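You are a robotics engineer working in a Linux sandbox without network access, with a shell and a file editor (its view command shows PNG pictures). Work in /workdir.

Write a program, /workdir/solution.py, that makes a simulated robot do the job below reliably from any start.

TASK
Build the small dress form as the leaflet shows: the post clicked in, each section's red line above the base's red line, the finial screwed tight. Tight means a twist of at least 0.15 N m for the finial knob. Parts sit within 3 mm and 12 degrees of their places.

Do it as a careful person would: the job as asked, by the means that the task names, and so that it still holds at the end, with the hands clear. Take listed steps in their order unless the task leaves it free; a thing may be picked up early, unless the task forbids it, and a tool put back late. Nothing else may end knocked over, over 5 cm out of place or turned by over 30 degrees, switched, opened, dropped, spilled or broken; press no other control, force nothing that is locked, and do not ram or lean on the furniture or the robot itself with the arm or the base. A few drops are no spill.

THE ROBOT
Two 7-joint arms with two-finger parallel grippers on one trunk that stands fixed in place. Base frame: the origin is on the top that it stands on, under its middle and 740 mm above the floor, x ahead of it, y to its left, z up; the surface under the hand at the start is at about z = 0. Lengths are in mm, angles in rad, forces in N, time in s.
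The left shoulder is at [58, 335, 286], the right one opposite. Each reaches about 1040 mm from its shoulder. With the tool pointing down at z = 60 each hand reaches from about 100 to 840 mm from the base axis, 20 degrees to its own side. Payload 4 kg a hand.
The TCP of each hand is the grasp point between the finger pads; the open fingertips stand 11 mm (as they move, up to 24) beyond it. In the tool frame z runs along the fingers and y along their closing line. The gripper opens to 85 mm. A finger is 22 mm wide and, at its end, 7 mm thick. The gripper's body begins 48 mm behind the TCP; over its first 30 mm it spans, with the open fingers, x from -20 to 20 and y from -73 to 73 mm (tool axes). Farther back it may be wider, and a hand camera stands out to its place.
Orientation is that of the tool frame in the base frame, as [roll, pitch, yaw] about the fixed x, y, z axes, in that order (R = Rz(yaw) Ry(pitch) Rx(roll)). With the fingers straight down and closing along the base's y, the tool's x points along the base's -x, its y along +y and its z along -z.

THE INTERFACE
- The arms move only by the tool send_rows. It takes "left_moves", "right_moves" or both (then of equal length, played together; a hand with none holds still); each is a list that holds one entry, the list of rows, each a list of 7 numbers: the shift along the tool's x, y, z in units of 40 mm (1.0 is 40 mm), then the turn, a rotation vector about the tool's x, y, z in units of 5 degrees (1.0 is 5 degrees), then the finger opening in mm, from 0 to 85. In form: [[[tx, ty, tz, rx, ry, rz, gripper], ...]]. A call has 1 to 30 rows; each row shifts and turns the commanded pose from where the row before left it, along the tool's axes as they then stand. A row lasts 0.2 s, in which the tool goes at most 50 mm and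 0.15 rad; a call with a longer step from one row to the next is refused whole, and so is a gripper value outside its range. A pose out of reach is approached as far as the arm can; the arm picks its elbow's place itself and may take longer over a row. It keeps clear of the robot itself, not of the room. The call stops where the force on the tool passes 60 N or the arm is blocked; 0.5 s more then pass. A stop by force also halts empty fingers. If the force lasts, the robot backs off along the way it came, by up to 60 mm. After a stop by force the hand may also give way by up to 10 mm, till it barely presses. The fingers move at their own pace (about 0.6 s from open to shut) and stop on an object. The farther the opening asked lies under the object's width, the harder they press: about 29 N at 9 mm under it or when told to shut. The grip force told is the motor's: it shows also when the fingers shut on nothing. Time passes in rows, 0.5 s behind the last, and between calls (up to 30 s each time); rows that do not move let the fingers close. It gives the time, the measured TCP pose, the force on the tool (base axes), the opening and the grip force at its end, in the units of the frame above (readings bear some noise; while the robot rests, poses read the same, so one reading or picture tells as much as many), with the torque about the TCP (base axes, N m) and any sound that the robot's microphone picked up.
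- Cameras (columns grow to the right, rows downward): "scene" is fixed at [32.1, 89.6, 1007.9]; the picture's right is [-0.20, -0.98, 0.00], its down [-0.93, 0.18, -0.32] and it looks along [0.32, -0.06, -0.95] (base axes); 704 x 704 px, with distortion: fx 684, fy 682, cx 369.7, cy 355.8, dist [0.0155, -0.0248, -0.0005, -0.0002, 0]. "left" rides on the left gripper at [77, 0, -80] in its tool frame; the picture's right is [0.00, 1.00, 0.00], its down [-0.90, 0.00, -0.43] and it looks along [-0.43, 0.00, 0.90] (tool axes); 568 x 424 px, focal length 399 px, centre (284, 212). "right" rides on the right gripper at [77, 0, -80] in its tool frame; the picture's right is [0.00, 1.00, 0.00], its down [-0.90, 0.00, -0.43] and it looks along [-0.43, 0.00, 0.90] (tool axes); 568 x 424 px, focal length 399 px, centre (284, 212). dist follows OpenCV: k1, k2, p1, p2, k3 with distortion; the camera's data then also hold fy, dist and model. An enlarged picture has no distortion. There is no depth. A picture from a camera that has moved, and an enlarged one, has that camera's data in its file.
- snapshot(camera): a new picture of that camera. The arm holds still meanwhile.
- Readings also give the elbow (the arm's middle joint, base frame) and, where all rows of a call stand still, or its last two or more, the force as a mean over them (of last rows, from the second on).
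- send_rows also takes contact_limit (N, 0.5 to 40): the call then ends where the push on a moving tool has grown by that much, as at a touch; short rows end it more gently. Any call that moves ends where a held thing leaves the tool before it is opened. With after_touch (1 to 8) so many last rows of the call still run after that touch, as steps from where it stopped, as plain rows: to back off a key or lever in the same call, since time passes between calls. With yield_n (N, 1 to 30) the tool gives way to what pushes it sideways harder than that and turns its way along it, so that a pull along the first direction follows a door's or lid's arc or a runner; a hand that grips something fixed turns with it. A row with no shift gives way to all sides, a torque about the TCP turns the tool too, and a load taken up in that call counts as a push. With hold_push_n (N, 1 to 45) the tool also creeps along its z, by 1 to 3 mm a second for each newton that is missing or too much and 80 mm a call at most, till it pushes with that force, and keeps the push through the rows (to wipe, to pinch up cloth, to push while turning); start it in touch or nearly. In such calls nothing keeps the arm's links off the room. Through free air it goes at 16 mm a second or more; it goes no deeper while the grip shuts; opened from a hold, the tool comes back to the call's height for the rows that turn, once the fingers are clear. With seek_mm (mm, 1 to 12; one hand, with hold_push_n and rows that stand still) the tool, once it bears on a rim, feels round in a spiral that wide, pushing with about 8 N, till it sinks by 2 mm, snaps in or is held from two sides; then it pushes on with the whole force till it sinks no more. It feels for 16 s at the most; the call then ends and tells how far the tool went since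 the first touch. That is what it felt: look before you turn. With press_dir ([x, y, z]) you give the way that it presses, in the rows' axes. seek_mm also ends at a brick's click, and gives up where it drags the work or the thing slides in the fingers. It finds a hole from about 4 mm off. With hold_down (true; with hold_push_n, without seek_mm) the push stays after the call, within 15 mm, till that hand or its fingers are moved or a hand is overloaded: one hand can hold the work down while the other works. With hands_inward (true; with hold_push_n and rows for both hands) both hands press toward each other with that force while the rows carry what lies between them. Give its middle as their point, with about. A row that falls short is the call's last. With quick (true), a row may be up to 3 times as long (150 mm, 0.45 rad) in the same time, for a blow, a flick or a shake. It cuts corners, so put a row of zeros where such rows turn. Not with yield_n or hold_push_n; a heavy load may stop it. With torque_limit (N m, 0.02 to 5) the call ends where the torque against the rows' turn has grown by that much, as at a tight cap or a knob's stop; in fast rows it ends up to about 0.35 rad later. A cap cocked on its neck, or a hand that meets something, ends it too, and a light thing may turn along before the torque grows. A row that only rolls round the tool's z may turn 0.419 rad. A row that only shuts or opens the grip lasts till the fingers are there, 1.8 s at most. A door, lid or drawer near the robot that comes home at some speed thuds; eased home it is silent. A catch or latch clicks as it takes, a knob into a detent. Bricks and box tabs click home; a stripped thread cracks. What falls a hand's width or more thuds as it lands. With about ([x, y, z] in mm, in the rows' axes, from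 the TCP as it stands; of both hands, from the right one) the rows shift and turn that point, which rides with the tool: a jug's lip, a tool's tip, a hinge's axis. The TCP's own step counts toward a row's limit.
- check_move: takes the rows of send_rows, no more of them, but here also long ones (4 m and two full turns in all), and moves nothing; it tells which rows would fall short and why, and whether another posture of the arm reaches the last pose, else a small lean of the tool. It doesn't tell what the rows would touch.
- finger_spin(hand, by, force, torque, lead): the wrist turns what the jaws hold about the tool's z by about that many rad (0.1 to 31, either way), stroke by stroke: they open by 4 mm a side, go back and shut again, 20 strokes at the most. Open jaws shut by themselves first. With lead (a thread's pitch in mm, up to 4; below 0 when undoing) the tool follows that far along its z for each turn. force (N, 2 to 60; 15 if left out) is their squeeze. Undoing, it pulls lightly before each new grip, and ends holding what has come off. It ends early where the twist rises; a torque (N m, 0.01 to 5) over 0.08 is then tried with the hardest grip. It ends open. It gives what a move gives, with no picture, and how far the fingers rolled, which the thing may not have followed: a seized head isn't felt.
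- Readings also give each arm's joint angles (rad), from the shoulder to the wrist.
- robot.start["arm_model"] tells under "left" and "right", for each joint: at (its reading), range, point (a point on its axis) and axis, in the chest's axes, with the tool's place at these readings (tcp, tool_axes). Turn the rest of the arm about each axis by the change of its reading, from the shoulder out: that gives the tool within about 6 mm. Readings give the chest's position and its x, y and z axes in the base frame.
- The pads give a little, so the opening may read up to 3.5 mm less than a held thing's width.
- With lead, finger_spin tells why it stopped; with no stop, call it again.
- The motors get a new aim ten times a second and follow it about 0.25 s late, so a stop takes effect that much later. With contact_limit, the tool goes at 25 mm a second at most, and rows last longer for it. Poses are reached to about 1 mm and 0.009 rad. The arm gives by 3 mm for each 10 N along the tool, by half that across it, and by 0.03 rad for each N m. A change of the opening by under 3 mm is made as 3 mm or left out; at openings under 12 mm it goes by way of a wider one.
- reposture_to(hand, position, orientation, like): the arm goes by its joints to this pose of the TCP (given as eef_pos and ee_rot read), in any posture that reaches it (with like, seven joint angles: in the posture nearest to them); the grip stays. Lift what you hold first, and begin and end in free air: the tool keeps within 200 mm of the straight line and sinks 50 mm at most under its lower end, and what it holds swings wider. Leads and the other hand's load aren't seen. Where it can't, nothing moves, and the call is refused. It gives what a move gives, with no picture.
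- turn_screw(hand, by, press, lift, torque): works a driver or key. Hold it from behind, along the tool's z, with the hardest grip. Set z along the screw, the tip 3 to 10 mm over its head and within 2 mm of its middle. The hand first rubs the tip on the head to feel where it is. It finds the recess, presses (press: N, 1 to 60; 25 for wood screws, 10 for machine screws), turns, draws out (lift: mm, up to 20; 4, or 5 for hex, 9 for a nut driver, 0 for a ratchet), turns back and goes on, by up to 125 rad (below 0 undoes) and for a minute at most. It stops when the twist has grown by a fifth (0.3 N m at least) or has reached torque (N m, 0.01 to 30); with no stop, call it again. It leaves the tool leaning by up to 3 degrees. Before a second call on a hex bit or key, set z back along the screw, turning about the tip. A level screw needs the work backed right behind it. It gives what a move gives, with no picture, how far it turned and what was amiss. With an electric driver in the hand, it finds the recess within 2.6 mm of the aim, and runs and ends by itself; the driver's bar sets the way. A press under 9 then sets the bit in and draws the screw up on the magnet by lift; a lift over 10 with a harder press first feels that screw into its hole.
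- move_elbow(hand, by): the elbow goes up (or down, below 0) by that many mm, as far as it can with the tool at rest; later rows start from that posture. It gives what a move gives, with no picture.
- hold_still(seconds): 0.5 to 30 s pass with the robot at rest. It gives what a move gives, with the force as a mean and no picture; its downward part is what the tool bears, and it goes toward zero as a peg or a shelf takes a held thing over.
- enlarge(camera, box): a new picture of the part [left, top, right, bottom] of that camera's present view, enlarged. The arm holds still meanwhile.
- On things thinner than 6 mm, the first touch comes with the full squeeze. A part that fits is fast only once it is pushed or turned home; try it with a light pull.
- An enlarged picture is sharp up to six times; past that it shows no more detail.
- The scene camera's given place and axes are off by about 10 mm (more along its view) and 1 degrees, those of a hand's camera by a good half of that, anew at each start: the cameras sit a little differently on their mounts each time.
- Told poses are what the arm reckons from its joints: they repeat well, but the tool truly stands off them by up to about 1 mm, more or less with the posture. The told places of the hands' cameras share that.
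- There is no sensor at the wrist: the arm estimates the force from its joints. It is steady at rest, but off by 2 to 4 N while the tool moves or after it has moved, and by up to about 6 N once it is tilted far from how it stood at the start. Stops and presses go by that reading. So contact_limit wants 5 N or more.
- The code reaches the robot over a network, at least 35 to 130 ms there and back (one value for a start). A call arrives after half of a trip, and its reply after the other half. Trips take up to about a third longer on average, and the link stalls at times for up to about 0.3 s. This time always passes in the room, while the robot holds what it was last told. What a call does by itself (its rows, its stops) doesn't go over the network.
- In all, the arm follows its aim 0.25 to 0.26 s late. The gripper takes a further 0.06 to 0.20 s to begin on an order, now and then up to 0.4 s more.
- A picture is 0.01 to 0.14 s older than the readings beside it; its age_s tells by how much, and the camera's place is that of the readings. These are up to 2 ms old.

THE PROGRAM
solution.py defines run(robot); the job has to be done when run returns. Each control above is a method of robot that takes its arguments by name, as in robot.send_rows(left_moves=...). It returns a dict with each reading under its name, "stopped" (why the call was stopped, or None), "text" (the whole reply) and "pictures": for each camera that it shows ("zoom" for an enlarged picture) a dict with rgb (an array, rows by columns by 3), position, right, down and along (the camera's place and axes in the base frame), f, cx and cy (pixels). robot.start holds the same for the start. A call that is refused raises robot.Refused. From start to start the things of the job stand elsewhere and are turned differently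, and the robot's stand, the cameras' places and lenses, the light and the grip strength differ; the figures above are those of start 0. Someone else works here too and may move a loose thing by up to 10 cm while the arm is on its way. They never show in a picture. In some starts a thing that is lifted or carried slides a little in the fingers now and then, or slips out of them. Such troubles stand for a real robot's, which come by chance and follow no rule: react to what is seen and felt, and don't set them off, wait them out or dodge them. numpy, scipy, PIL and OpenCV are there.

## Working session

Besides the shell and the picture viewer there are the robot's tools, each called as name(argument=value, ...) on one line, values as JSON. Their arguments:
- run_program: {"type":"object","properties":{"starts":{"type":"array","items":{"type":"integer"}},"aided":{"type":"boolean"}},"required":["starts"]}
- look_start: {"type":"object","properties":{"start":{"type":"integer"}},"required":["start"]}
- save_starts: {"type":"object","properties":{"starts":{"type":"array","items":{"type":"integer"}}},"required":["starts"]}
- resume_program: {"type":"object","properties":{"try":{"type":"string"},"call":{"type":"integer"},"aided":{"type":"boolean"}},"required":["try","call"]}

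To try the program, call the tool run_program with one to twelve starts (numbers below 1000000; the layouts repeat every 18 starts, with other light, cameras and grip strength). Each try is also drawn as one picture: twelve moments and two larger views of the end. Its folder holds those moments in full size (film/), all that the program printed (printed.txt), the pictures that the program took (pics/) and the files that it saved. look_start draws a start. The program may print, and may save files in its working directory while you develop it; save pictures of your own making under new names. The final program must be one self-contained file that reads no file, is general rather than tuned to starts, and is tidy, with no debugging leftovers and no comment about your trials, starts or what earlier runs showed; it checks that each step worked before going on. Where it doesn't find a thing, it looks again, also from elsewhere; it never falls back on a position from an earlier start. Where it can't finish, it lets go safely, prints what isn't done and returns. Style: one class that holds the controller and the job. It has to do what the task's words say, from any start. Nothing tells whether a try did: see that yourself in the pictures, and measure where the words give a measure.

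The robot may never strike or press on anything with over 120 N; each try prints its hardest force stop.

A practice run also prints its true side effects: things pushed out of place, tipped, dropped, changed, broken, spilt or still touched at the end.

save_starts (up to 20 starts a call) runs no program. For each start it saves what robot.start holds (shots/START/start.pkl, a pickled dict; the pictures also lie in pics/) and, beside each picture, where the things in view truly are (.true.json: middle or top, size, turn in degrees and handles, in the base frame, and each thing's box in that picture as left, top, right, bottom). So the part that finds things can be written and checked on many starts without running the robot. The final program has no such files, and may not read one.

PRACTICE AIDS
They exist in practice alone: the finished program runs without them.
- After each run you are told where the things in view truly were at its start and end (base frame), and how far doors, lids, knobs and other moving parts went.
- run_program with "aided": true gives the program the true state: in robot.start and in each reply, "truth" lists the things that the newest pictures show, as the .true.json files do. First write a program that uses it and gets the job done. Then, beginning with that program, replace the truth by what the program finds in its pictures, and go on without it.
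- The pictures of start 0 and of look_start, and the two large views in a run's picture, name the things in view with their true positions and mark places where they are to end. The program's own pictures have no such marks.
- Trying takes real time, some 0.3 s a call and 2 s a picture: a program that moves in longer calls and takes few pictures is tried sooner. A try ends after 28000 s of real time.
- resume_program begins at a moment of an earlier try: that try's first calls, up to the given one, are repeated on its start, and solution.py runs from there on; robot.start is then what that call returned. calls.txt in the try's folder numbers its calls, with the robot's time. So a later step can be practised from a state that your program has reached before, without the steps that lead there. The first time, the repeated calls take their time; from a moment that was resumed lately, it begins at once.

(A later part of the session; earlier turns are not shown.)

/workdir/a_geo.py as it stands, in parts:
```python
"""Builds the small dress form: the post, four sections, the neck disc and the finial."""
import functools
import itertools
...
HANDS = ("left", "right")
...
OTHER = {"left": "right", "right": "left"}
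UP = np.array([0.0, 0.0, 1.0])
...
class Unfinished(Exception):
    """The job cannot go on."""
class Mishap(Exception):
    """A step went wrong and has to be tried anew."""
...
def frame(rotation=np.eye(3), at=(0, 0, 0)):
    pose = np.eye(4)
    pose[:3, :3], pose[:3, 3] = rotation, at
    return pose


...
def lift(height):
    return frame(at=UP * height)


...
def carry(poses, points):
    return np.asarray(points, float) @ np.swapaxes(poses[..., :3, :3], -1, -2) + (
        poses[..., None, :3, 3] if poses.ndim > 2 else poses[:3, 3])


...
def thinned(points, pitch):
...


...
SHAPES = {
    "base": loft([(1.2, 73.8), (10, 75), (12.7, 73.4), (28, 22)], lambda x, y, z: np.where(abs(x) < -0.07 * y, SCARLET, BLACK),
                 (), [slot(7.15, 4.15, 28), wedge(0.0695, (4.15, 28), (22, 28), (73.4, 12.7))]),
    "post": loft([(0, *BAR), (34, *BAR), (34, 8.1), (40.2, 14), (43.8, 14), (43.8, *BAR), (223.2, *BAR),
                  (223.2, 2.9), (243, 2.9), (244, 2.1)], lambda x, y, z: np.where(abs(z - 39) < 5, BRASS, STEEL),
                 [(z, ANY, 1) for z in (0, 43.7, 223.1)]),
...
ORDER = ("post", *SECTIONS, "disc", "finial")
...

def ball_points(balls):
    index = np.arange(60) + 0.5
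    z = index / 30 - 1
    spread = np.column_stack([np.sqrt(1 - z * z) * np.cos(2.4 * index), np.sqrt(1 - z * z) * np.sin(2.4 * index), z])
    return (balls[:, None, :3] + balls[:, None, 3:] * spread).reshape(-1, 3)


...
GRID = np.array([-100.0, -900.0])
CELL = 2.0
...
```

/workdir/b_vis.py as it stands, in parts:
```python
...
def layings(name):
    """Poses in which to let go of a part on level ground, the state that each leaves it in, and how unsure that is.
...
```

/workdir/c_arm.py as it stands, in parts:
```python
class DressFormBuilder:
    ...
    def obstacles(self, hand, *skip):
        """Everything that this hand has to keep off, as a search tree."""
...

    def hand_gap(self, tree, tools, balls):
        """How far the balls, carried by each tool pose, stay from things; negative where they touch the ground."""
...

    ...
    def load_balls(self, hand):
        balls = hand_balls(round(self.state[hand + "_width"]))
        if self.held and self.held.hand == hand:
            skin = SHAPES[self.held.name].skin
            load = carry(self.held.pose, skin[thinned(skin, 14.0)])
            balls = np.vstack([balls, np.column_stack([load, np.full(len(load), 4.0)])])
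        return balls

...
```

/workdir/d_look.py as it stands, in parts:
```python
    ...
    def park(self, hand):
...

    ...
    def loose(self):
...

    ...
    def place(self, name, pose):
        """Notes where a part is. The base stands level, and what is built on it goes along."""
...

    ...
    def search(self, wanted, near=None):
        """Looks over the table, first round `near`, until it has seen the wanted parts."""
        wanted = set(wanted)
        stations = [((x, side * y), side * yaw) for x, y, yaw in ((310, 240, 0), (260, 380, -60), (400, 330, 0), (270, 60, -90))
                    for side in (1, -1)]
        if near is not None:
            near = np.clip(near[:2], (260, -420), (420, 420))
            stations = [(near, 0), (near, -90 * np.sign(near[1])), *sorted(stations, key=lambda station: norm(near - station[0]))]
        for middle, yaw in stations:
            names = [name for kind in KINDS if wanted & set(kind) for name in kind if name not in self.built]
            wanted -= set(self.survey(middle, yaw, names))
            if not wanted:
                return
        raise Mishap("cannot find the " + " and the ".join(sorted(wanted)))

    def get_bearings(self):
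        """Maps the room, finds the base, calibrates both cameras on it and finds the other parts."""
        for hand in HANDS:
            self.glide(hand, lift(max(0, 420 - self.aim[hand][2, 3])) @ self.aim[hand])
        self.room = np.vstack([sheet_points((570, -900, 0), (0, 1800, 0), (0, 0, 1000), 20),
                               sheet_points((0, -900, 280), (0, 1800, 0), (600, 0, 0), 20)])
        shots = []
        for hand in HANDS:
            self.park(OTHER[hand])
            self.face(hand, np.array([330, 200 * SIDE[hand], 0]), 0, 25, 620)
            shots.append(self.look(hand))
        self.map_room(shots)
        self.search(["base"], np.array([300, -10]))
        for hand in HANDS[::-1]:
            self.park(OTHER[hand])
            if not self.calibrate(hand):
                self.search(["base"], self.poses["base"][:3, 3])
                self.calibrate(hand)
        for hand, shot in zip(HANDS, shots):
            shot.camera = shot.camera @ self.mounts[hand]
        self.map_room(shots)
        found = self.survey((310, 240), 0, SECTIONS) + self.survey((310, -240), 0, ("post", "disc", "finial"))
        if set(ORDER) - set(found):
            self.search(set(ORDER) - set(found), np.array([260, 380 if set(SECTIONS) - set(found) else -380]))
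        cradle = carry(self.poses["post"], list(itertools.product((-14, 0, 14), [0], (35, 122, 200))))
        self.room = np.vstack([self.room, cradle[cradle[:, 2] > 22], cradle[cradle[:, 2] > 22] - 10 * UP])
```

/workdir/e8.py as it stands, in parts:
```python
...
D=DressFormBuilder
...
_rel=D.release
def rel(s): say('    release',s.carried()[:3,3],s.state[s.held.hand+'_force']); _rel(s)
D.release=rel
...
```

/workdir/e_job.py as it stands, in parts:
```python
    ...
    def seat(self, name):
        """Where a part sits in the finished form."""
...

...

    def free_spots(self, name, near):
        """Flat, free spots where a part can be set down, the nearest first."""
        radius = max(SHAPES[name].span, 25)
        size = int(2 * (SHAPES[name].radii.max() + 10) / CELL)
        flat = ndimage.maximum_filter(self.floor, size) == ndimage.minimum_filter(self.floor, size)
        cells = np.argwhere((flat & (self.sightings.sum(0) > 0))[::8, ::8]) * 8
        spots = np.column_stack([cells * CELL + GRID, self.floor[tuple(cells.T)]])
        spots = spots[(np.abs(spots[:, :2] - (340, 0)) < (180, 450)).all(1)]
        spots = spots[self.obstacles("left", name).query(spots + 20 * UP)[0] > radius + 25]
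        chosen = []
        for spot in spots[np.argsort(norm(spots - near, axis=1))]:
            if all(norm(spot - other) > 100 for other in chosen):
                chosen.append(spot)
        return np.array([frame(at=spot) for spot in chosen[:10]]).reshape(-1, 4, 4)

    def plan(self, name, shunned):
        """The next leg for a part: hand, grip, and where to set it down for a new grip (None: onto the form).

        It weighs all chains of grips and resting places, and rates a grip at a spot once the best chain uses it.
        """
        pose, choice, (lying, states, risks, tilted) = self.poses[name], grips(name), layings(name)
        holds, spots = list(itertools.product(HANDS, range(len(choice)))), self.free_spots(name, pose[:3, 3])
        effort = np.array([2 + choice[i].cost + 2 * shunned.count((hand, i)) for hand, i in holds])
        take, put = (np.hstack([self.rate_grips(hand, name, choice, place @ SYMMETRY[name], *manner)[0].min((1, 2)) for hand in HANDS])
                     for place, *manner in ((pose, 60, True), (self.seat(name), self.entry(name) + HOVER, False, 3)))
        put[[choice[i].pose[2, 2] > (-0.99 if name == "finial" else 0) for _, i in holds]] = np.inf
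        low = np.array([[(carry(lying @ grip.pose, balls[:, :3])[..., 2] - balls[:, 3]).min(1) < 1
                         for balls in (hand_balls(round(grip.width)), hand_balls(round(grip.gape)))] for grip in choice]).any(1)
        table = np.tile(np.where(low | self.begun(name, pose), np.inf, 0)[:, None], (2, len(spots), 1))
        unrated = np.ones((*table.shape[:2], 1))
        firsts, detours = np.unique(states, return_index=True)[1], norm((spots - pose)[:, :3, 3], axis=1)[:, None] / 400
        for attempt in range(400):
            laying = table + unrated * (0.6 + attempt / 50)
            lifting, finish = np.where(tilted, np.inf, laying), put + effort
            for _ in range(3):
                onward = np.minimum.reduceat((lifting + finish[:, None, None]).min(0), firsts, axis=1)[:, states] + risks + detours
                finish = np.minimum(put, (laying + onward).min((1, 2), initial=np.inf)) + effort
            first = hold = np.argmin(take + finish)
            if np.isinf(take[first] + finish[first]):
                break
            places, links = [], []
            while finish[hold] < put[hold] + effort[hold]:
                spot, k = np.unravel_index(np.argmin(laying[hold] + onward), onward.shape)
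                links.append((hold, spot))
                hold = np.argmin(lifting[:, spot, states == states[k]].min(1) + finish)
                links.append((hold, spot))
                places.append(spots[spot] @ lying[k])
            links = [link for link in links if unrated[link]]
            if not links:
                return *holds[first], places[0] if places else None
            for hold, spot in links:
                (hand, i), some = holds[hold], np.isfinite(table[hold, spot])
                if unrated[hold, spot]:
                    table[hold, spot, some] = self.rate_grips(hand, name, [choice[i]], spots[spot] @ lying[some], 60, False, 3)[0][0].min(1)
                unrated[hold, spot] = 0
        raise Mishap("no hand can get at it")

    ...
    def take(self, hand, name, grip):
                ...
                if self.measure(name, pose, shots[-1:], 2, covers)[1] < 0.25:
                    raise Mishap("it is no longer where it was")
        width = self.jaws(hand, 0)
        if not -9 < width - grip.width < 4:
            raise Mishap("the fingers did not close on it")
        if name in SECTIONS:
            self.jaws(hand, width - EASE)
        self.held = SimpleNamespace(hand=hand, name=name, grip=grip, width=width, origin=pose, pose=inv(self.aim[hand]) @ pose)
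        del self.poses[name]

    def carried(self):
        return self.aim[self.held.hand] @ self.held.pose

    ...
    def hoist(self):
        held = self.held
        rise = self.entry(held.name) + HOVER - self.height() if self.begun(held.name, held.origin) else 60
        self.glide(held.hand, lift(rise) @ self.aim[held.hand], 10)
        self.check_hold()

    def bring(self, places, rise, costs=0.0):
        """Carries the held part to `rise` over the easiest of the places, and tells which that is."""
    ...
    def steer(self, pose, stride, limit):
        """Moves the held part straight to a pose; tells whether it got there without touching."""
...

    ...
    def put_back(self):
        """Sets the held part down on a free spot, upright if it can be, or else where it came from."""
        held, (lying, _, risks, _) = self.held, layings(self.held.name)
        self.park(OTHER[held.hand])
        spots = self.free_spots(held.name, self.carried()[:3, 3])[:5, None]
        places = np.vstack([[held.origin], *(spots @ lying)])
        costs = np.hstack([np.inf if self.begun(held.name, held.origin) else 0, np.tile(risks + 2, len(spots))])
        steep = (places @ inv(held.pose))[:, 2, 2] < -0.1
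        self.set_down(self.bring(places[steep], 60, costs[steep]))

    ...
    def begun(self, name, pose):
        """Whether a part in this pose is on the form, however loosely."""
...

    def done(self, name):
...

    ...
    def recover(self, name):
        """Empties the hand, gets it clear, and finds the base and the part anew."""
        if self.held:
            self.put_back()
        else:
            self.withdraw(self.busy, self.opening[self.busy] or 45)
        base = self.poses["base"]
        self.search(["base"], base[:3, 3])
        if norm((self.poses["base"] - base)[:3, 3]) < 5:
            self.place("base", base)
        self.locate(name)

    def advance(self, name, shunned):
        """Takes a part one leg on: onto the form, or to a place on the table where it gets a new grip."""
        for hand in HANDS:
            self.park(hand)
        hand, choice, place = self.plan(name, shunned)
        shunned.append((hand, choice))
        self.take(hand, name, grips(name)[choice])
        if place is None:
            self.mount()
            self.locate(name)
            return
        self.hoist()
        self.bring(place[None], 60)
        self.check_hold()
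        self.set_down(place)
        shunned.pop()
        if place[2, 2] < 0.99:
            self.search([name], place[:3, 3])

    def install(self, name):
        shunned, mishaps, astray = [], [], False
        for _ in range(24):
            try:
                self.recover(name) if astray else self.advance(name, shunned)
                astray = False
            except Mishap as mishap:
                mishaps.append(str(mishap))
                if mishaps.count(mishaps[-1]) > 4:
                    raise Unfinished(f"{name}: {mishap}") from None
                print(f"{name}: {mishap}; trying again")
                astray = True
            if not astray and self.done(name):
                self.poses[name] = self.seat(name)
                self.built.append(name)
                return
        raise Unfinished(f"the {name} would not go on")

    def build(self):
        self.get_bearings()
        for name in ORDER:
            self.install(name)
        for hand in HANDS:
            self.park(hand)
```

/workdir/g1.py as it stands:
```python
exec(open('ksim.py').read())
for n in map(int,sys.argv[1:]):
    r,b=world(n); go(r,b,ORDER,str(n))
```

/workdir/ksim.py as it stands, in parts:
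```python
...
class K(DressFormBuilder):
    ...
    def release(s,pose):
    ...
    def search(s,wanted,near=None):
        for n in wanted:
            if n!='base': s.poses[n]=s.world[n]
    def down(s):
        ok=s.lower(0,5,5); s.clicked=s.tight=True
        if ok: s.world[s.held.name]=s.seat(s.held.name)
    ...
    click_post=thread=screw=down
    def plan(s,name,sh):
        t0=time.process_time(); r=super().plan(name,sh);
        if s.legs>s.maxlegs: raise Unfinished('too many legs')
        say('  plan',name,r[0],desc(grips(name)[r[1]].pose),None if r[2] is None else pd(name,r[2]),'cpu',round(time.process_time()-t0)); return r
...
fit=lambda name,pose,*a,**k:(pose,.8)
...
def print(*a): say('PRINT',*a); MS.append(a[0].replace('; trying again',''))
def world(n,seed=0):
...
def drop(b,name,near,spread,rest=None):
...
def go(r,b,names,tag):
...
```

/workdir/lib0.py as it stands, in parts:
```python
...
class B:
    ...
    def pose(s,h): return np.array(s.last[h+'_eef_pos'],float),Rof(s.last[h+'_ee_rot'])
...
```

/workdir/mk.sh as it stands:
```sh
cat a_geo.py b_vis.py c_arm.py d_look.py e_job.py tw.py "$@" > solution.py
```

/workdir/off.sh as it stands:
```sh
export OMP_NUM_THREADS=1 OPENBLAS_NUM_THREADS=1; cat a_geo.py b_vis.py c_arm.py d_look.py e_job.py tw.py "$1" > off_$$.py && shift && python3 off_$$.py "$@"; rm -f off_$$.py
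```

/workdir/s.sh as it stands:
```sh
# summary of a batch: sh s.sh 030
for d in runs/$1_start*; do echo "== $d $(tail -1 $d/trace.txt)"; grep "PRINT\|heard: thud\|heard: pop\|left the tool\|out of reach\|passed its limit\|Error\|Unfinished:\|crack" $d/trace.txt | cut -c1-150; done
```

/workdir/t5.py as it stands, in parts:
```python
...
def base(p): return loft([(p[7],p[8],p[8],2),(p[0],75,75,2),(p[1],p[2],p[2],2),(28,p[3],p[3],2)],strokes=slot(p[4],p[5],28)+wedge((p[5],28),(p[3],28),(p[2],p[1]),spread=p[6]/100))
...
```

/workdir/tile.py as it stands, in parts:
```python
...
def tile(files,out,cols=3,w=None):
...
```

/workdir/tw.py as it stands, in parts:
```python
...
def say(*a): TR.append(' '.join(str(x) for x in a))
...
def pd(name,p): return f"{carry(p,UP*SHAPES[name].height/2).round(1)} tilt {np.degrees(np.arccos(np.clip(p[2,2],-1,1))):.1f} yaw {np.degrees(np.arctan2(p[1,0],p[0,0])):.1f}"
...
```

```bash
cd /workdir && python3 - <<'EOF'
s=open('e_job.py').read()
a=s.index('    def free_spots'); b=s.index('    def plan')
s=s[:a]+'''    def free_places(self, name, near):
        """For some free spots, the nearest first: the poses in which a part may be let go there, and which of them fit."""
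        shape, tree = SHAPES[name], self.obstacles("left", name)
        size = int(2 * (shape.radii.max() + 10) / CELL)
        flat = ndimage.maximum_filter(self.floor, size) == ndimage.minimum_filter(self.floor, size)
        cells = np.argwhere((flat & (self.sightings.sum(0) > 0))[::8, ::8]) * 8
        spots = np.column_stack([cells * CELL + GRID, self.floor[tuple(cells.T)]])
        spots = spots[(np.abs(spots[:, :2] - (340, 0)) < (180, 450)).all(1)]
        spots = spots[tree.query(spots + 20 * UP)[0] > np.clip(shape.span + 25, 50, 80)]
        chosen = []
        for spot in spots[np.argsort(norm(spots - near, axis=1))]:
            if len(chosen) < 10 and all(norm(spot - other[:3, 3]) > 100 for other in chosen):
                chosen.append(frame(at=spot))
        places = np.reshape(chosen, (-1, 1, 4, 4)) @ layings(name)[0]
        return places, self.hand_gap(tree, lift(6) @ places, part_balls(name)) > 10

'''+s[b:]
s=s.replace('''        holds, spots = list(itertools.product(HANDS, range(len(choice)))), self.free_spots(name, pose[:3, 3])
''','''        holds, (places, fits) = list(itertools.product(HANDS, range(len(choice)))), self.free_places(name, pose[:3, 3])
''')
s=s.replace('''        table = np.tile(np.where(low | self.begun(name, pose), np.inf, 0)[:, None], (2, len(spots), 1))
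''','''        table = np.where(np.tile(low, (2, 1))[:, None] | ~fits | self.begun(name, pose), np.inf, 0)
''')
s=s.replace("norm((spots - pose)[:, :3, 3], axis=1)[:, None] / 400","norm((places - pose)[..., :3, 3], axis=2) / 400")
s=s.replace("places, links = [], []","stops, links = [], []").replace("places.append(spots[spot] @ lying[k])","stops.append(places[spot, k])").replace("places[0] if places else None","stops[0] if stops else None").replace("spots[spot] @ lying[some]","places[spot, some]")
a=s.index("        held, (lying, _, risks, _)"); b=s.index("        steep = ")
s=s[:a]+'''        held = self.held
        self.park(OTHER[held.hand])
        places, fits = (values[:5] for values in self.free_places(held.name, self.carried()[:3, 3]))
        places = np.vstack([[held.origin], places[fits]])
        costs = np.hstack([np.inf if self.begun(held.name, held.origin) else 0, (2 * fits + layings(held.name)[2])[fits]])
'''+s[b:]
open('e_job.py','w').write(s)
s=open('c_arm.py').read()
s=s.replace('''            skin = SHAPES[self.held.name].skin
            load = carry(self.held.pose, skin[thinned(skin, 14.0)])
            balls = np.vstack([balls, np.column_stack([load, np.full(len(load), 4.0)])])
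''','''            load = part_balls(self.held.name)
            balls = np.vstack([balls, np.column_stack([carry(self.held.pose, load[:, :3]), load[:, 3]])])
''')
open('c_arm.py','w').write(s)
s=open('a_geo.py').read()
s=s.replace('''def ball_points(''','''def part_balls(name):
    skin = SHAPES[name].skin
    return np.pad(skin[thinned(skin, 14.0)], ((0, 0), (0, 1)), constant_values=4.0)


def ball_points(''')
open('a_geo.py','w').write(s)
EOF
cat > g6.py <<'EOF'
exec(open('ksim.py').read())
K.maxlegs=7
for a in map(int,sys.argv[1:]):
    n=(a*5)%18; name=ORDER[a%7]; r,b=world(n,a)
    for o in ORDER[:a%7]: b.poses[o]=b.seat(o); b.built.append(o)
    u=b.rng.random(); near=u*carry(b.poses[name],SHAPES[name].middle)+(1-u)*b.poses['base'][:3,3]
    b.poses[name]=drop(b,name,near,130); d=pd(name,b.poses[name])
    go(r,b,[name],f'd{a} L{n} {name} {d}')
EOF
(sh off.sh g6.py 40 19 33 42 49 56 > v/a.txt 2>&1 & sh off.sh g6.py 21 35 7 63 70 77 > v/b.txt 2>&1; wait); cat v/a.txt v/b.txt | cut -c1-210
```

```text
d40 L2 disc [ 240.8 -328.8   16. ] tilt 90.0 yaw 43.1 ok legs 1 calls 33 path 44 short 0 cpu 13 []
d19 L5 disc [ 89.6 -46.7  16. ] tilt 90.0 yaw -17.8 FAIL disc: no hand can get at it legs 0 calls 29 path 56 short 3 cpu 45 ['disc: no hand can get at it', 'disc: no hand can get at it', 'disc: no hand can get 
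d33 L3 disc [ 221.1 -325.7   25. ] tilt 90.0 yaw -176.9 ok legs 1 calls 43 path 48 short 0 cpu 9 []
d42 L12 post [ 262.9 -280.4   20.3] tilt 92.0 yaw 162.7 ok legs 1 calls 35 path 48 short 0 cpu 26 []
d49 L11 post [ 285.  -146.2   11.3] tilt 92.0 yaw 35.3 ok legs 1 calls 42 path 62 short 0 cpu 14 []
d56 L10 post [ 466.6 -369.9   11.3] tilt 92.0 yaw 16.9 ok legs 1 calls 36 path 56 short 0 cpu 14 []
d21 L15 post [ 461.3 -287.7   11.3] tilt 92.0 yaw 60.9 ok legs 2 calls 56 path 74 short 0 cpu 24 []
d35 L13 post [ 259.  -179.    20.3] tilt 92.0 yaw -17.6 ok legs 2 calls 63 path 74 short 0 cpu 34 []
d7 L17 post [ 277.4 -129.7   11.3] tilt 92.0 yaw -119.0 FAIL post: no hand can get at it legs 0 calls 36 path 62 short 3 cpu 55 ['post: no hand can get at it', 'post: no hand can get at it', 'post: no hand can 
d63 L9 post [ 254.9 -109.4   11.3] tilt 92.0 yaw -139.1 ok legs 1 calls 35 path 58 short 0 cpu 12 []
d70 L8 post [190.6 -38.5  11.3] tilt 92.0 yaw -103.7 FAIL post: no hand can get at it legs 0 calls 36 path 74 short 3 cpu 44 ['post: no hand can get at it', 'post: no hand can get at it', 'post: no hand can get
d77 L7 post [ 310.5 -105.4   20.3] tilt 92.0 yaw 87.3 ok legs 2 calls 56 path 66 short 0 cpu 22 []
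```

```bash
cd /workdir && python3 - <<'EOF'
s=open('e_job.py').read()
a=s.index('    def install')
s=s[:a]+'''    def install(self, name):
        """Works at a part until it is seen to be in its place."""
        shunned, mishaps, astray = [], [], name not in self.poses
        for _ in range(30):
            try:
                self.recover(name) if astray else self.advance(name, shunned)
                astray = False
            except (Mishap, self.robot.Refused) as mishap:
                mishaps.append(str(mishap))
                if mishaps.count(mishaps[-1]) > 5:
                    raise Unfinished(f"{name}: {mishap}") from None
                print(f"{name}: {mishap}; trying again")
                astray = True
            if not astray and self.done(name):
                self.poses[name] = self.seat(name)
                self.built.append(name)
                return
        raise Unfinished(f"the {name} would not go on")

    def let_go(self):
        """Frees the hand that holds a part: on a free spot, or else on whatever lies right under it."""
        with contextlib.suppress(Mishap, self.robot.Refused):
            self.put_back()
        if self.held:
            with contextlib.suppress(Mishap):
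                self.steer(lift(-self.carried()[2, 3] - 50) @ self.carried(), 4, 6)
                self.release(self.carried())

    def build(self):
        try:
            self.get_bearings()
            for name in ORDER:
                self.install(name)
            print("The dress form is built.")
        except (Unfinished, self.robot.Refused) as error:
            print(f"Stopped, since {error}. Not in place: {', '.join(self.loose())}.")
            if self.held:
                self.let_go()
        for hand in HANDS:
            self.park(hand)
'''
s=s.replace('''        del self.poses[name]
        self.search([name], near)
''','''        del self.poses[name]
        if not self.search([name], near):
            raise Mishap("it is nowhere to be seen")
''')
s=s.replace('''        self.search(["base"], base[:3, 3])
''','''        if not self.search(["base"], base[:3, 3]):
            raise Mishap("the base is nowhere to be seen")
''')
s=s.replace('''        if place[2, 2] < 0.99:
            self.search([name], place[:3, 3])
''','''        if place[2, 2] < 0.99 and not self.search([name], place[:3, 3]):
            raise Mishap("it is nowhere to be seen")
''')
open('e_job.py','w').write(s)
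s=open('d_look.py').read()
s=s.replace('''"""Looks over the table, first round `near`, until it has seen the wanted parts."""''','''"""Looks over the table, first round `near`, until it has seen the wanted parts; tells whether it has."""''')
s=s.replace('''            if not wanted:
                return
        raise Mishap("cannot find the " + " and the ".join(sorted(wanted)))
''','''            if not wanted:
                return True
        return False
''')
s=s.replace('''        self.search(["base"], np.array([300, -10]))
''','''        if not self.search(["base"], np.array([300, -10])):
            raise Unfinished("the base is nowhere to be seen")
''')
s=s.replace('''        cradle = carry(self.poses["post"], list(itertools.product((-14, 0, 14), [0], (35, 122, 200))))
        self.room = np.vstack([self.room, cradle[cradle[:, 2] > 22], cradle[cradle[:, 2] > 22] - 10 * UP])
''','''        if "post" in self.poses:
            cradle = carry(self.poses["post"], list(itertools.product((-14, 0, 14), [0], (35, 122, 200))))
            self.room = np.vstack([self.room, cradle[cradle[:, 2] > 22], cradle[cradle[:, 2] > 22] - 10 * UP])
''')
open('d_look.py','w').write(s)
s=open('a_geo.py').read()
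s=s.replace('import functools','import contextlib\nimport functools')
open('a_geo.py','w').write(s)
s=open('ksim.py').read()
s=s.replace("""            if n!='base': s.poses[n]=s.world[n]
""","""            if n!='base': s.poses[n]=s.world[n]
        return True
""")
open('ksim.py','w').write(s)
s=open('e8.py').read()
s=s.replace("def rel(s): say('    release',s.carried()[:3,3],s.state[s.held.hand+'_force']); _rel(s)","def rel(s,pose): say('    release',s.carried()[:3,3],s.state[s.held.hand+'_force']); _rel(s,pose)")
s=s.replace("NM[0]>5","NM[0]>10")
s+='''
_fw=D.find_way
def fw(s,h,g,c):
    t0=time.process_time(); r=_fw(s,h,g,c); dt=time.process_time()-t0
    if dt>3 or r[0] is None or len(r[1])>4: say('    way',h,len(g),r[0],r[1] and len(r[1]),round(dt,1))
    return r
D.find_way=fw
'''
open('e8.py','w').write(s)
EOF
sh off.sh g1.py 6 && sh mk.sh e8.py
```

```text
6 ok legs 9 calls 290 path 371 short 0 cpu 79 []
```

run_program(starts=[2,4,6,7,8,9,10,11])

```text
start 2: the program ran to its end; ended at 1239 s after 458 calls; force stops 0; side effects: none; picture: runs/033_start2/film.png
truly, at the start (base frame, mm): dress form base middle [392.0, -39.0, 14.0], turned 100.0 degrees; hip section middle [232.0, 346.0, 32.0], turned 146.0 degrees; waist section middle [444.0, 200.0, 32.0], turned 62.0 degrees; bust section middle [242.0, 214.0, 30.0], turned -137.0 degrees; shoulder section middle [417.0, 325.0, 33.0], turned -112.0 degrees; neck disc middle [309.0, -418.0, 14.0], turned 29.0 degrees; form post middle [403.0, -295.0, 27.0], turned 6.0 degrees; finial knob middle [272.0, -297.0, 22.0], turned -18.0 degrees; dress form leaflet middle [618.0, -54.0, 133.0], turned -89.0 degrees; post parts board middle [358.0, -300.0, 14.0], turned -84.0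 degrees; torso parts board middle [344.0, 221.0, 5.0], turned -86.0 degrees; blue sample shorts middle [349.0, 493.0, 31.0], its own corners (two of the hem, then the upper outer ends) [[308.0, 453.0, 1.0], [435.0, 481.0, 2.0], [399.0, 530.0, 2.0], [264.0, 540.0, 1.0]], the middle of its top edge [353.0, 601.0, 4.0], 23% lying open
truly, at the end (base frame, mm): dress form base middle [392.0, -39.0, 14.0], turned 100.0 degrees; hip section middle [390.0, -38.0, 77.0], turned 99.0 degrees; waist section middle [391.0, -39.0, 122.0], turned 98.0 degrees; bust section middle [394.0, -38.0, 165.0], turned 98.0 degrees; shoulder section middle [392.0, -39.0, 210.0], turned 98.0 degrees; neck disc middle [392.0, -39.0, 239.0], turned 58.0 degrees; form post middle [392.0, -39.0, 132.0], turned 98.0 degrees; finial knob middle [392.0, -39.0, 261.0], turned -74.0 degrees; blue sample shorts middle [349.0, 493.0, 31.0], its own corners (two of the hem, then the upper outer ends) [[308.0, 453.0, 1.0], [435.0, 481.0, 2.0], [399.0, 530.0, 2.0], [264.0, 540.0, 1.0]], the middle of its top edge [353.0, 601.0, 4.0], 23% lying open

start 4: the program ran to its end; ended at 1555 s after 584 calls; force stops 0; side effects: none; picture: runs/033_start4/film.png
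truly, at the start (base frame, mm): dress form base middle [356.0, -33.0, 14.0], turned -102.0 degrees; hip section middle [203.0, 288.0, 32.0], turned 80.0 degrees; waist section middle [369.0, 165.0, 32.0], turned -99.0 degrees; bust section middle [194.0, 169.0, 29.0], turned -178.0 degrees; shoulder section middle [402.0, 292.0, 33.0], turned -7.0 degrees; neck disc middle [218.0, -180.0, 14.0], turned -25.0 degrees; form post middle [321.0, -329.0, 27.0], turned -10.0 degrees; finial knob middle [452.0, -384.0, 14.0], turned 23.0 degrees; dress form leaflet middle [568.0, -55.0, 133.0], turned -89.0 degrees; torso parts board middle [307.0, 227.0, 5.0], turned -84.0 degrees; post parts board middle [277.0, -321.0, 14.0], turned -100.0 degrees; blue sample shorts middle [299.0, 493.0, 31.0], its own corners (two of the hem, then the upper outer ends) [[258.0, 453.0, 1.0], [385.0, 481.0, 2.0], [349.0, 530.0, 2.0], [214.0, 540.0, 1.0]], the middle of its top edge [303.0, 601.0, 4.0], 23% lying open
truly, at the end (base frame, mm): dress form base middle [356.0, -33.0, 14.0], turned -102.0 degrees; hip section middle [358.0, -34.0, 77.0], turned -104.0 degrees; waist section middle [356.0, -34.0, 122.0], turned -104.0 degrees; bust section middle [354.0, -32.0, 165.0], turned -104.0 degrees; shoulder section middle [356.0, -33.0, 210.0], turned -103.0 degrees; neck disc middle [357.0, -33.0, 239.0], turned -5.0 degrees; finial knob middle [356.0, -33.0, 261.0], turned 154.0 degrees; blue sample shorts middle [299.0, 493.0, 31.0], its own corners (two of the hem, then the upper outer ends) [[258.0, 453.0, 1.0], [385.0, 481.0, 2.0], [349.0, 530.0, 2.0], [214.0, 540.0, 1.0]], the middle of its top edge [303.0, 601.0, 4.0], 23% lying open

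start 6: the program ran to its end; ended at 1439 s after 543 calls; force stops 0; side effects: none; picture: runs/033_start6/film.png
truly, at the start (base frame, mm): dress form base middle [370.0, 59.0, 14.0], turned -98.0 degrees; hip section middle [304.0, 314.0, 32.0], turned -101.0 degrees; waist section middle [402.0, 251.0, 32.0], turned 24.0 degrees; bust section middle [210.0, 267.0, 26.0], turned -114.0 degrees; shoulder section middle [462.0, 372.0, 31.0], turned 4.0 degrees; neck disc middle [452.0, -65.0, 12.0], turned -66.0 degrees; form post middle [411.0, -199.0, 27.0], turned 9.0 degrees; finial knob middle [289.0, -325.0, 22.0], turned 85.0 degrees; dress form leaflet middle [609.0, 70.0, 133.0], turned -87.0 degrees; torso parts board middle [340.0, 298.0, 5.0], turned -90.0 degrees; post parts board middle [366.0, -206.0, 14.0], turned -81.0 degrees; blue sample shorts middle [349.0, 593.0, 31.0], its own corners (two of the hem, then the upper outer ends) [[308.0, 553.0, 1.0], [435.0, 581.0, 2.0], [399.0, 630.0, 2.0], [264.0, 640.0, 1.0]], the middle of its top edge [353.0, 701.0, 4.0], 23% lying open
truly, at the end (base frame, mm): dress form base middle [370.0, 60.0, 14.0], turned -98.0 degrees; hip section middle [371.0, 59.0, 77.0], turned -101.0 degrees; waist section middle [370.0, 60.0, 122.0], turned -103.0 degrees; bust section middle [367.0, 61.0, 165.0], turned -101.0 degrees; shoulder section middle [370.0, 60.0, 210.0], turned -98.0 degrees; neck disc middle [370.0, 59.0, 239.0], turned -24.0 degrees; form post middle [370.0, 60.0, 132.0], turned 79.0 degrees; finial knob middle [370.0, 60.0, 261.0], turned 86.0 degrees; blue sample shorts middle [349.0, 593.0, 31.0], its own corners (two of the hem, then the upper outer ends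) [[308.0, 553.0, 1.0], [435.0, 581.0, 2.0], [399.0, 630.0, 2.0], [264.0, 640.0, 1.0]], the middle of its top edge [353.0, 701.0, 4.0], 23% lying open

start 7: the program ran to its end; ended at 1051 s after 418 calls; force stops 0; side effects: none; picture: runs/033_start7/film.png
truly, at the start (base frame, mm): dress form base middle [319.0, 8.0, 14.0], turned -97.0 degrees; hip section middle [333.0, 249.0, 32.0], turned 84.0 degrees; waist section middle [426.0, 203.0, 29.0], turned 98.0 degrees; bust section middle [166.0, 201.0, 26.0], turned -19.0 degrees; shoulder section middle [340.0, 358.0, 33.0], turned 97.0 degrees; neck disc middle [299.0, -209.0, 14.0], turned -74.0 degrees; form post middle [347.0, -240.0, 27.0], turned 0.0 degrees; dress form leaflet middle [562.0, 10.0, 133.0], turned -90.0 degrees; post parts board middle [302.0, -240.0, 14.0], turned -90.0 degrees; torso parts board middle [302.0, 260.0, 5.0], turned -90.0 degrees; blue sample shorts middle [299.0, 543.0, 31.0], its own corners (two of the hem, then the upper outer ends) [[258.0, 503.0, 1.0], [385.0, 531.0, 2.0], [349.0, 580.0, 2.0], [214.0, 590.0, 1.0]], the middle of its top edge [303.0, 651.0, 4.0], 23% lying open
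truly, at the end (base frame, mm): dress form base middle [319.0, 8.0, 14.0], turned -97.0 degrees; hip section middle [320.0, 7.0, 77.0], turned -98.0 degrees; waist section middle [426.0, 203.0, 29.0], turned 98.0 degrees; bust section middle [166.0, 201.0, 26.0], turned -19.0 degrees; shoulder section middle [340.0, 358.0, 33.0], turned 97.0 degrees; neck disc middle [299.0, -209.0, 14.0], turned -74.0 degrees; form post middle [319.0, 8.0, 132.0], turned 81.0 degrees; finial knob middle [149.0, -182.0, 13.0], turned 113.0 degrees; blue sample shorts middle [299.0, 543.0, 31.0], its own corners (two of the hem, then the upper outer ends) [[258.0, 503.0, 1.0], [385.0, 531.0, 2.0], [349.0, 580.0, 2.0], [214.0, 590.0, 1.0]], the middle of its top edge [303.0, 651.0, 4.0], 23% lying open

start 8: the program ran to its end; ended at 1768 s after 707 calls; force stops 0; side effects: none; picture: runs/033_start8/film.png
truly, at the start (base frame, mm): dress form base middle [215.0, 55.0, 14.0], turned 165.0 degrees; hip section middle [187.0, 439.0, 32.0], turned -38.0 degrees; waist section middle [332.0, 260.0, 32.0], turned 20.0 degrees; bust section middle [200.0, 261.0, 30.0], turned -29.0 degrees; shoulder section middle [410.0, 388.0, 24.0], turned 141.0 degrees; neck disc middle [218.0, -160.0, 14.0], turned -104.0 degrees; form post middle [297.0, -190.0, 27.0], turned 0.0 degrees; finial knob middle [158.0, -173.0, 22.0], turned -118.0 degrees; dress form leaflet middle [514.0, 76.0, 133.0], turned -89.0 degrees; post parts board middle [252.0, -190.0, 14.0], turned -90.0 degrees; torso parts board middle [256.0, 329.0, 5.0], turned -94.0 degrees; blue sample shorts middle [250.0, 593.0, 31.0], its own corners (two of the hem, then the upper outer ends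) [[208.0, 553.0, 1.0], [335.0, 581.0, 2.0], [300.0, 630.0, 2.0], [164.0, 640.0, 1.0]], the middle of its top edge [253.0, 701.0, 4.0], 23% lying open
truly, at the end (base frame, mm): dress form base middle [215.0, 55.0, 14.0], turned 165.0 degrees; hip section middle [214.0, 54.0, 77.0], turned 164.0 degrees; waist section middle [215.0, 54.0, 122.0], turned 164.0 degrees; bust section middle [216.0, 57.0, 165.0], turned 164.0 degrees; shoulder section middle [215.0, 55.0, 210.0], turned 163.0 degrees; neck disc middle [215.0, 55.0, 239.0], turned -90.0 degrees; form post middle [215.0, 55.0, 132.0], turned -16.0 degrees; finial knob middle [215.0, 55.0, 261.0], turned 6.0 degrees; blue sample shorts middle [250.0, 593.0, 31.0], its own corners (two of the hem, then the upper outer ends) [[208.0, 553.0, 1.0], [335.0, 581.0, 2.0], [300.0, 630.0, 2.0], [164.0, 640.0, 1.0]], the middle of its top edge [253.0, 701.0, 4.0], 23% lying open; torso parts board middle [256.0, 329.0, 5.0], turned -94.0 degrees

start 9: the program ran to its end; ended at 1476 s after 547 calls; force stops 0; side effects: none; picture: runs/033_start9/film.png
truly, at the start (base frame, mm): dress form base middle [317.0, -36.0, 14.0], turned 66.0 degrees; hip section middle [298.0, 323.0, 32.0], turned 49.0 degrees; waist section middle [455.0, 166.0, 32.0], turned -75.0 degrees; bust section middle [259.0, 199.0, 29.0], turned 172.0 degrees; shoulder section middle [516.0, 298.0, 29.0], turned 83.0 degrees; neck disc middle [284.0, -214.0, 14.0], turned -65.0 degrees; form post middle [425.0, -297.0, 27.0], turned 1.0 degrees; finial knob middle [349.0, -391.0, 22.0], turned 94.0 degrees; dress form leaflet middle [612.0, -40.0, 133.0], turned -90.0 degrees; post parts board middle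 [380.0, -298.0, 14.0], turned -89.0 degrees; torso parts board middle [380.0, 218.0, 5.0], turned -94.0 degrees; blue sample shorts middle [350.0, 493.0, 31.0], its own corners (two of the hem, then the upper outer ends) [[308.0, 453.0, 1.0], [435.0, 481.0, 2.0], [400.0, 530.0, 2.0], [264.0, 540.0, 1.0]], the middle of its top edge [353.0, 601.0, 4.0], 23% lying open
truly, at the end (base frame, mm): dress form base middle [317.0, -36.0, 14.0], turned 66.0 degrees; hip section middle [315.0, -36.0, 77.0], turned 63.0 degrees; waist section middle [317.0, -36.0, 122.0], turned 63.0 degrees; bust section middle [320.0, -37.0, 165.0], turned 64.0 degrees; shoulder section middle [317.0, -36.0, 210.0], turned 64.0 degrees; neck disc middle [317.0, -37.0, 239.0], turned -60.0 degrees; form post middle [317.0, -36.0, 132.0], turned -116.0 degrees; finial knob middle [317.0, -36.0, 261.0], turned 129.0 degrees; blue sample shorts middle [350.0, 493.0, 31.0], its own corners (two of the hem, then the upper outer ends) [[308.0, 453.0, 1.0], [435.0, 481.0, 2.0], [400.0, 530.0, 2.0], [264.0, 540.0, 1.0]], the middle of its top edge [353.0, 601.0, 4.0], 23% lying open

start 10: the program ran to its end; ended at 1373 s after 524 calls; force stops 2, the hardest at 85 N; side effects: none; picture: runs/033_start10/film.png
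truly, at the start (base frame, mm): dress form base middle [405.0, -90.0, 14.0], turned -94.0 degrees; hip section middle [237.0, 234.0, 32.0], turned 40.0 degrees; waist section middle [403.0, 173.0, 32.0], turned 5.0 degrees; bust section middle [252.0, 144.0, 30.0], turned -171.0 degrees; shoulder section middle [441.0, 278.0, 33.0], turned -178.0 degrees; neck disc middle [259.0, -249.0, 14.0], turned -21.0 degrees; form post middle [385.0, -370.0, 27.0], turned -3.0 degrees; finial knob middle [566.0, -430.0, 14.0], turned -13.0 degrees; torso parts board middle [346.0, 191.0, 5.0], turned -84.0 degrees; dress form leaflet middle [607.0, -59.0, 133.0], turned -89.0 degrees; post parts board middle [340.0, -368.0, 14.0], turned -93.0 degrees; blue sample shorts middle [349.0, 443.0, 31.0], its own corners (two of the hem, then the upper outer ends) [[308.0, 403.0, 1.0], [435.0, 431.0, 2.0], [400.0, 480.0, 2.0], [264.0, 490.0, 1.0]], the middle of its top edge [353.0, 551.0, 4.0], 23% lying open
truly, at the end (base frame, mm): dress form base middle [405.0, -90.0, 14.0], turned -94.0 degrees; hip section middle [407.0, -91.0, 77.0], turned -98.0 degrees; waist section middle [405.0, -90.0, 122.0], turned -99.0 degrees; bust section middle [402.0, -90.0, 165.0], turned -97.0 degrees; shoulder section middle [405.0, -90.0, 210.0], turned -96.0 degrees; neck disc middle [405.0, -91.0, 239.0], turned -3.0 degrees; form post middle [405.0, -90.0, 132.0], turned 84.0 degrees; finial knob middle [405.0, -90.0, 261.0], turned 98.0 degrees; blue sample shorts middle [349.0, 443.0, 31.0], its own corners (two of the hem, then the upper outer ends) [[308.0, 403.0, 1.0], [435.0, 431.0, 2.0], [400.0, 480.0, 2.0], [264.0, 490.0, 1.0]], the middle of its top edge [353.0, 551.0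, 4.0], 23% lying open; post parts board middle [340.0, -368.0, 14.0], turned -93.0 degrees

start 11: the program ran to its end; ended at 1995 s after 760 calls; force stops 0; side effects: none; picture: runs/033_start11/film.png
truly, at the start (base frame, mm): dress form base middle [351.0, -42.0, 14.0], turned -11.0 degrees; hip section middle [253.0, 334.0, 32.0], turned -136.0 degrees; waist section middle [302.0, 178.0, 32.0], turned -135.0 degrees; bust section middle [197.0, 178.0, 27.0], turned 80.0 degrees; shoulder section middle [457.0, 262.0, 30.0], turned -105.0 degrees; neck disc middle [220.0, -388.0, 14.0], turned 72.0 degrees; form post middle [330.0, -331.0, 27.0], turned -19.0 degrees; finial knob middle [235.0, -248.0, 22.0], turned 58.0 degrees; dress form leaflet middle [562.0, -40.0, 133.0], turned -90.0 degrees; torso parts board middle [324.0, 219.0, 5.0], turned -97.0 degrees; post parts board middle [287.0, -316.0, 14.0], turned -109.0 degrees; blue sample shorts middle [299.0, 493.0, 31.0], its own corners (two of the hem, then the upper outer ends) [[258.0, 453.0, 1.0], [385.0, 481.0, 2.0], [349.0, 530.0, 2.0], [214.0, 540.0, 1.0]], the middle of its top edge [303.0, 601.0, 4.0], 23% lying open
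truly, at the end (base frame, mm): dress form base middle [351.0, -42.0, 14.0], turned -11.0 degrees; hip section middle [351.0, -40.0, 77.0], turned -13.0 degrees; waist section middle [350.0, -41.0, 122.0], turned -13.0 degrees; bust section middle [350.0, -44.0, 165.0], turned -13.0 degrees; shoulder section middle [351.0, -43.0, 210.0], turned -13.0 degrees; neck disc middle [351.0, -42.0, 239.0], turned 90.0 degrees; form post middle [351.0, -42.0, 132.0], turned 167.0 degrees; finial knob middle [351.0, -42.0, 261.0], turned 51.0 degrees; blue sample shorts middle [299.0, 493.0, 31.0], its own corners (two of the hem, then the upper outer ends) [[258.0, 453.0, 1.0], [385.0, 481.0, 2.0], [349.0, 530.0, 2.0], [214.0, 540.0, 1.0]], the middle of its top edge [303.0, 601.0, 4.0], 23% lying open
```

```bash
cd /workdir; sh s.sh 033 | grep -v "\['stops so far: [0-9], the hardest at [0-9]* N'\]"; grep -v "rec \|fit .* locate" runs/033_start7/trace.txt | sed -n '/install waist/,$p' | cut -c1-190 | head -60
```

```text
== runs/033_start10 END calls 524 t 1372.6 cpu 166 ['post', 'hip', 'waist', 'bust', 'shoulder', 'disc', 'finial']
     ! 454 1002.8 reposture_to ['stopped (right hand): the force on the tool passed its limit at 69 N (the readings are from after the stop); the comm
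     ! 457 1007.6 reposture_to ['stopped (right hand): the force on the tool passed its limit at 85 N (the readings are from after the stop); the comm
PRINT The dress form is built.
== runs/033_start11 END calls 760 t 1995.0 cpu 272 ['post', 'hip', 'waist', 'bust', 'shoulder', 'disc', 'finial']
     ! 412 940.2 reposture_to ['stopped (right hand): the held thing left the tool; the commanded pose is now the measured one']
PRINT finial: it slipped out of the fingers; trying again
PRINT finial: it is no longer where it was; trying again
PRINT finial: it cannot be lined up; trying again
PRINT The dress form is built.
== runs/033_start2 END calls 458 t 1239.0 cpu 131 ['post', 'hip', 'waist', 'bust', 'shoulder', 'disc', 'finial']
PRINT The dress form is built.
== runs/033_start4 END calls 584 t 1554.6 cpu 196 ['post', 'hip', 'waist', 'bust', 'shoulder', 'disc', 'finial']
PRINT finial: it is no longer where it was; trying again
PRINT finial: the fingers did not close on it; trying again
PRINT The dress form is built.
== runs/033_start6 END calls 543 t 1438.5 cpu 155 ['post', 'hip', 'waist', 'bust', 'shoulder', 'disc', 'finial']
PRINT The dress form is built.
== runs/033_start7 END calls 418 t 1051.1 cpu 285 ['post', 'hip']
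PRINT hip: there is no view of it; trying again
PRINT waist: no hand can get at it; trying again
PRINT waist: no hand can get at it; trying again
PRINT waist: no hand can get at it; trying again
PRINT waist: no hand can get at it; trying again
PRINT waist: no hand can get at it; trying again
PRINT Stopped, since waist: no hand can get at it. Not in place: waist, bust, shoulder, disc, finial.
== runs/033_start8 END calls 707 t 1767.6 cpu 254 ['post', 'hip', 'waist', 'bust', 'shoulder', 'disc', 'finial']
PRINT post: the way on is barred; trying again
PRINT post: the way on is barred; trying again
PRINT post: no hand can get at it; trying again
PRINT post: the way on is barred; trying again
PRINT post: no hand can get at it; trying again
PRINT The dress form is built.
== runs/033_start9 END calls 547 t 1476.3 cpu 171 ['post', 'hip', 'waist', 'bust', 'shoulder', 'disc', 'finial']
PRINT finial: it is no longer where it was; trying again
PRINT The dress form is built.
[198 t488] install waist
PRINT waist: no hand can get at it; trying again
[200 t494] recover waist
[202 t501] search ['base'] [318.   9.   0.]
[202 t501] survey [318.   9.] 0 ['base']
   -> survey ['base']
   -> search True
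[206 t508] locate waist
[220 t549] search ['waist'] [419. 204.   7.]
[220 t549] survey [419. 204.] 0 ['waist', 'bust', 'shoulder']
   -> survey ['bust', 'waist', 'shoulder']
   -> search True
PRINT waist: no hand can get at it; trying again
[244 t605] recover waist
[246 t613] search ['base'] [318.   9.   0.]
[246 t613] survey [318.   9.] 0 ['base']
   -> survey ['base']
   -> search True
[250 t620] locate waist
[264 t661] search ['waist'] [419. 203.   7.]
[264 t661] survey [419. 203.] 0 ['waist', 'bust', 'shoulder']
   -> survey ['bust', 'waist', 'shoulder']
   -> search True
PRINT waist: no hand can get at it; trying again
[288 t719] recover waist
[290 t725] search ['base'] [318.   9.   0.]
[290 t725] survey [318.   9.] 0 ['base']
   -> survey ['base']
   -> search True
[294 t732] locate waist
[308 t772] search ['waist'] [419. 203.   7.]
[308 t772] survey [419. 203.] 0 ['waist', 'bust', 'shoulder']
   -> survey ['bust', 'waist', 'shoulder']
   -> search True
PRINT waist: no hand can get at it; trying again
[332 t830] recover waist
[334 t836] search ['base'] [318.   9.   0.]
[334 t836] survey [318.   9.] 0 ['base']
   -> survey ['base']
   -> search True
[338 t844] locate waist
[352 t884] search ['waist'] [419. 203.   7.]
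[352 t884] survey [419. 203.] 0 ['waist', 'bust', 'shoulder']
   -> survey ['bust', 'waist', 'shoulder']
   -> search True
PRINT waist: no hand can get at it; trying again
[376 t943] recover waist
[378 t950] search ['base'] [318.   9.   0.]
[378 t950] survey [318.   9.] 0 ['base']
   -> survey ['base']
   -> search True
[382 t957] locate waist
[394 t990] search ['waist'] [419. 203.   7.]
[394 t990] survey [419. 203.] 0 ['waist', 'bust', 'shoulder']
   -> survey ['bust', 'waist', 'shoulder']
   -> search True
PRINT Stopped, since waist: no hand can get at it. Not in place: waist, bust, shoulder, disc, finial.
END calls 418 t 1051.1 cpu 285 ['post', 'hip']
```

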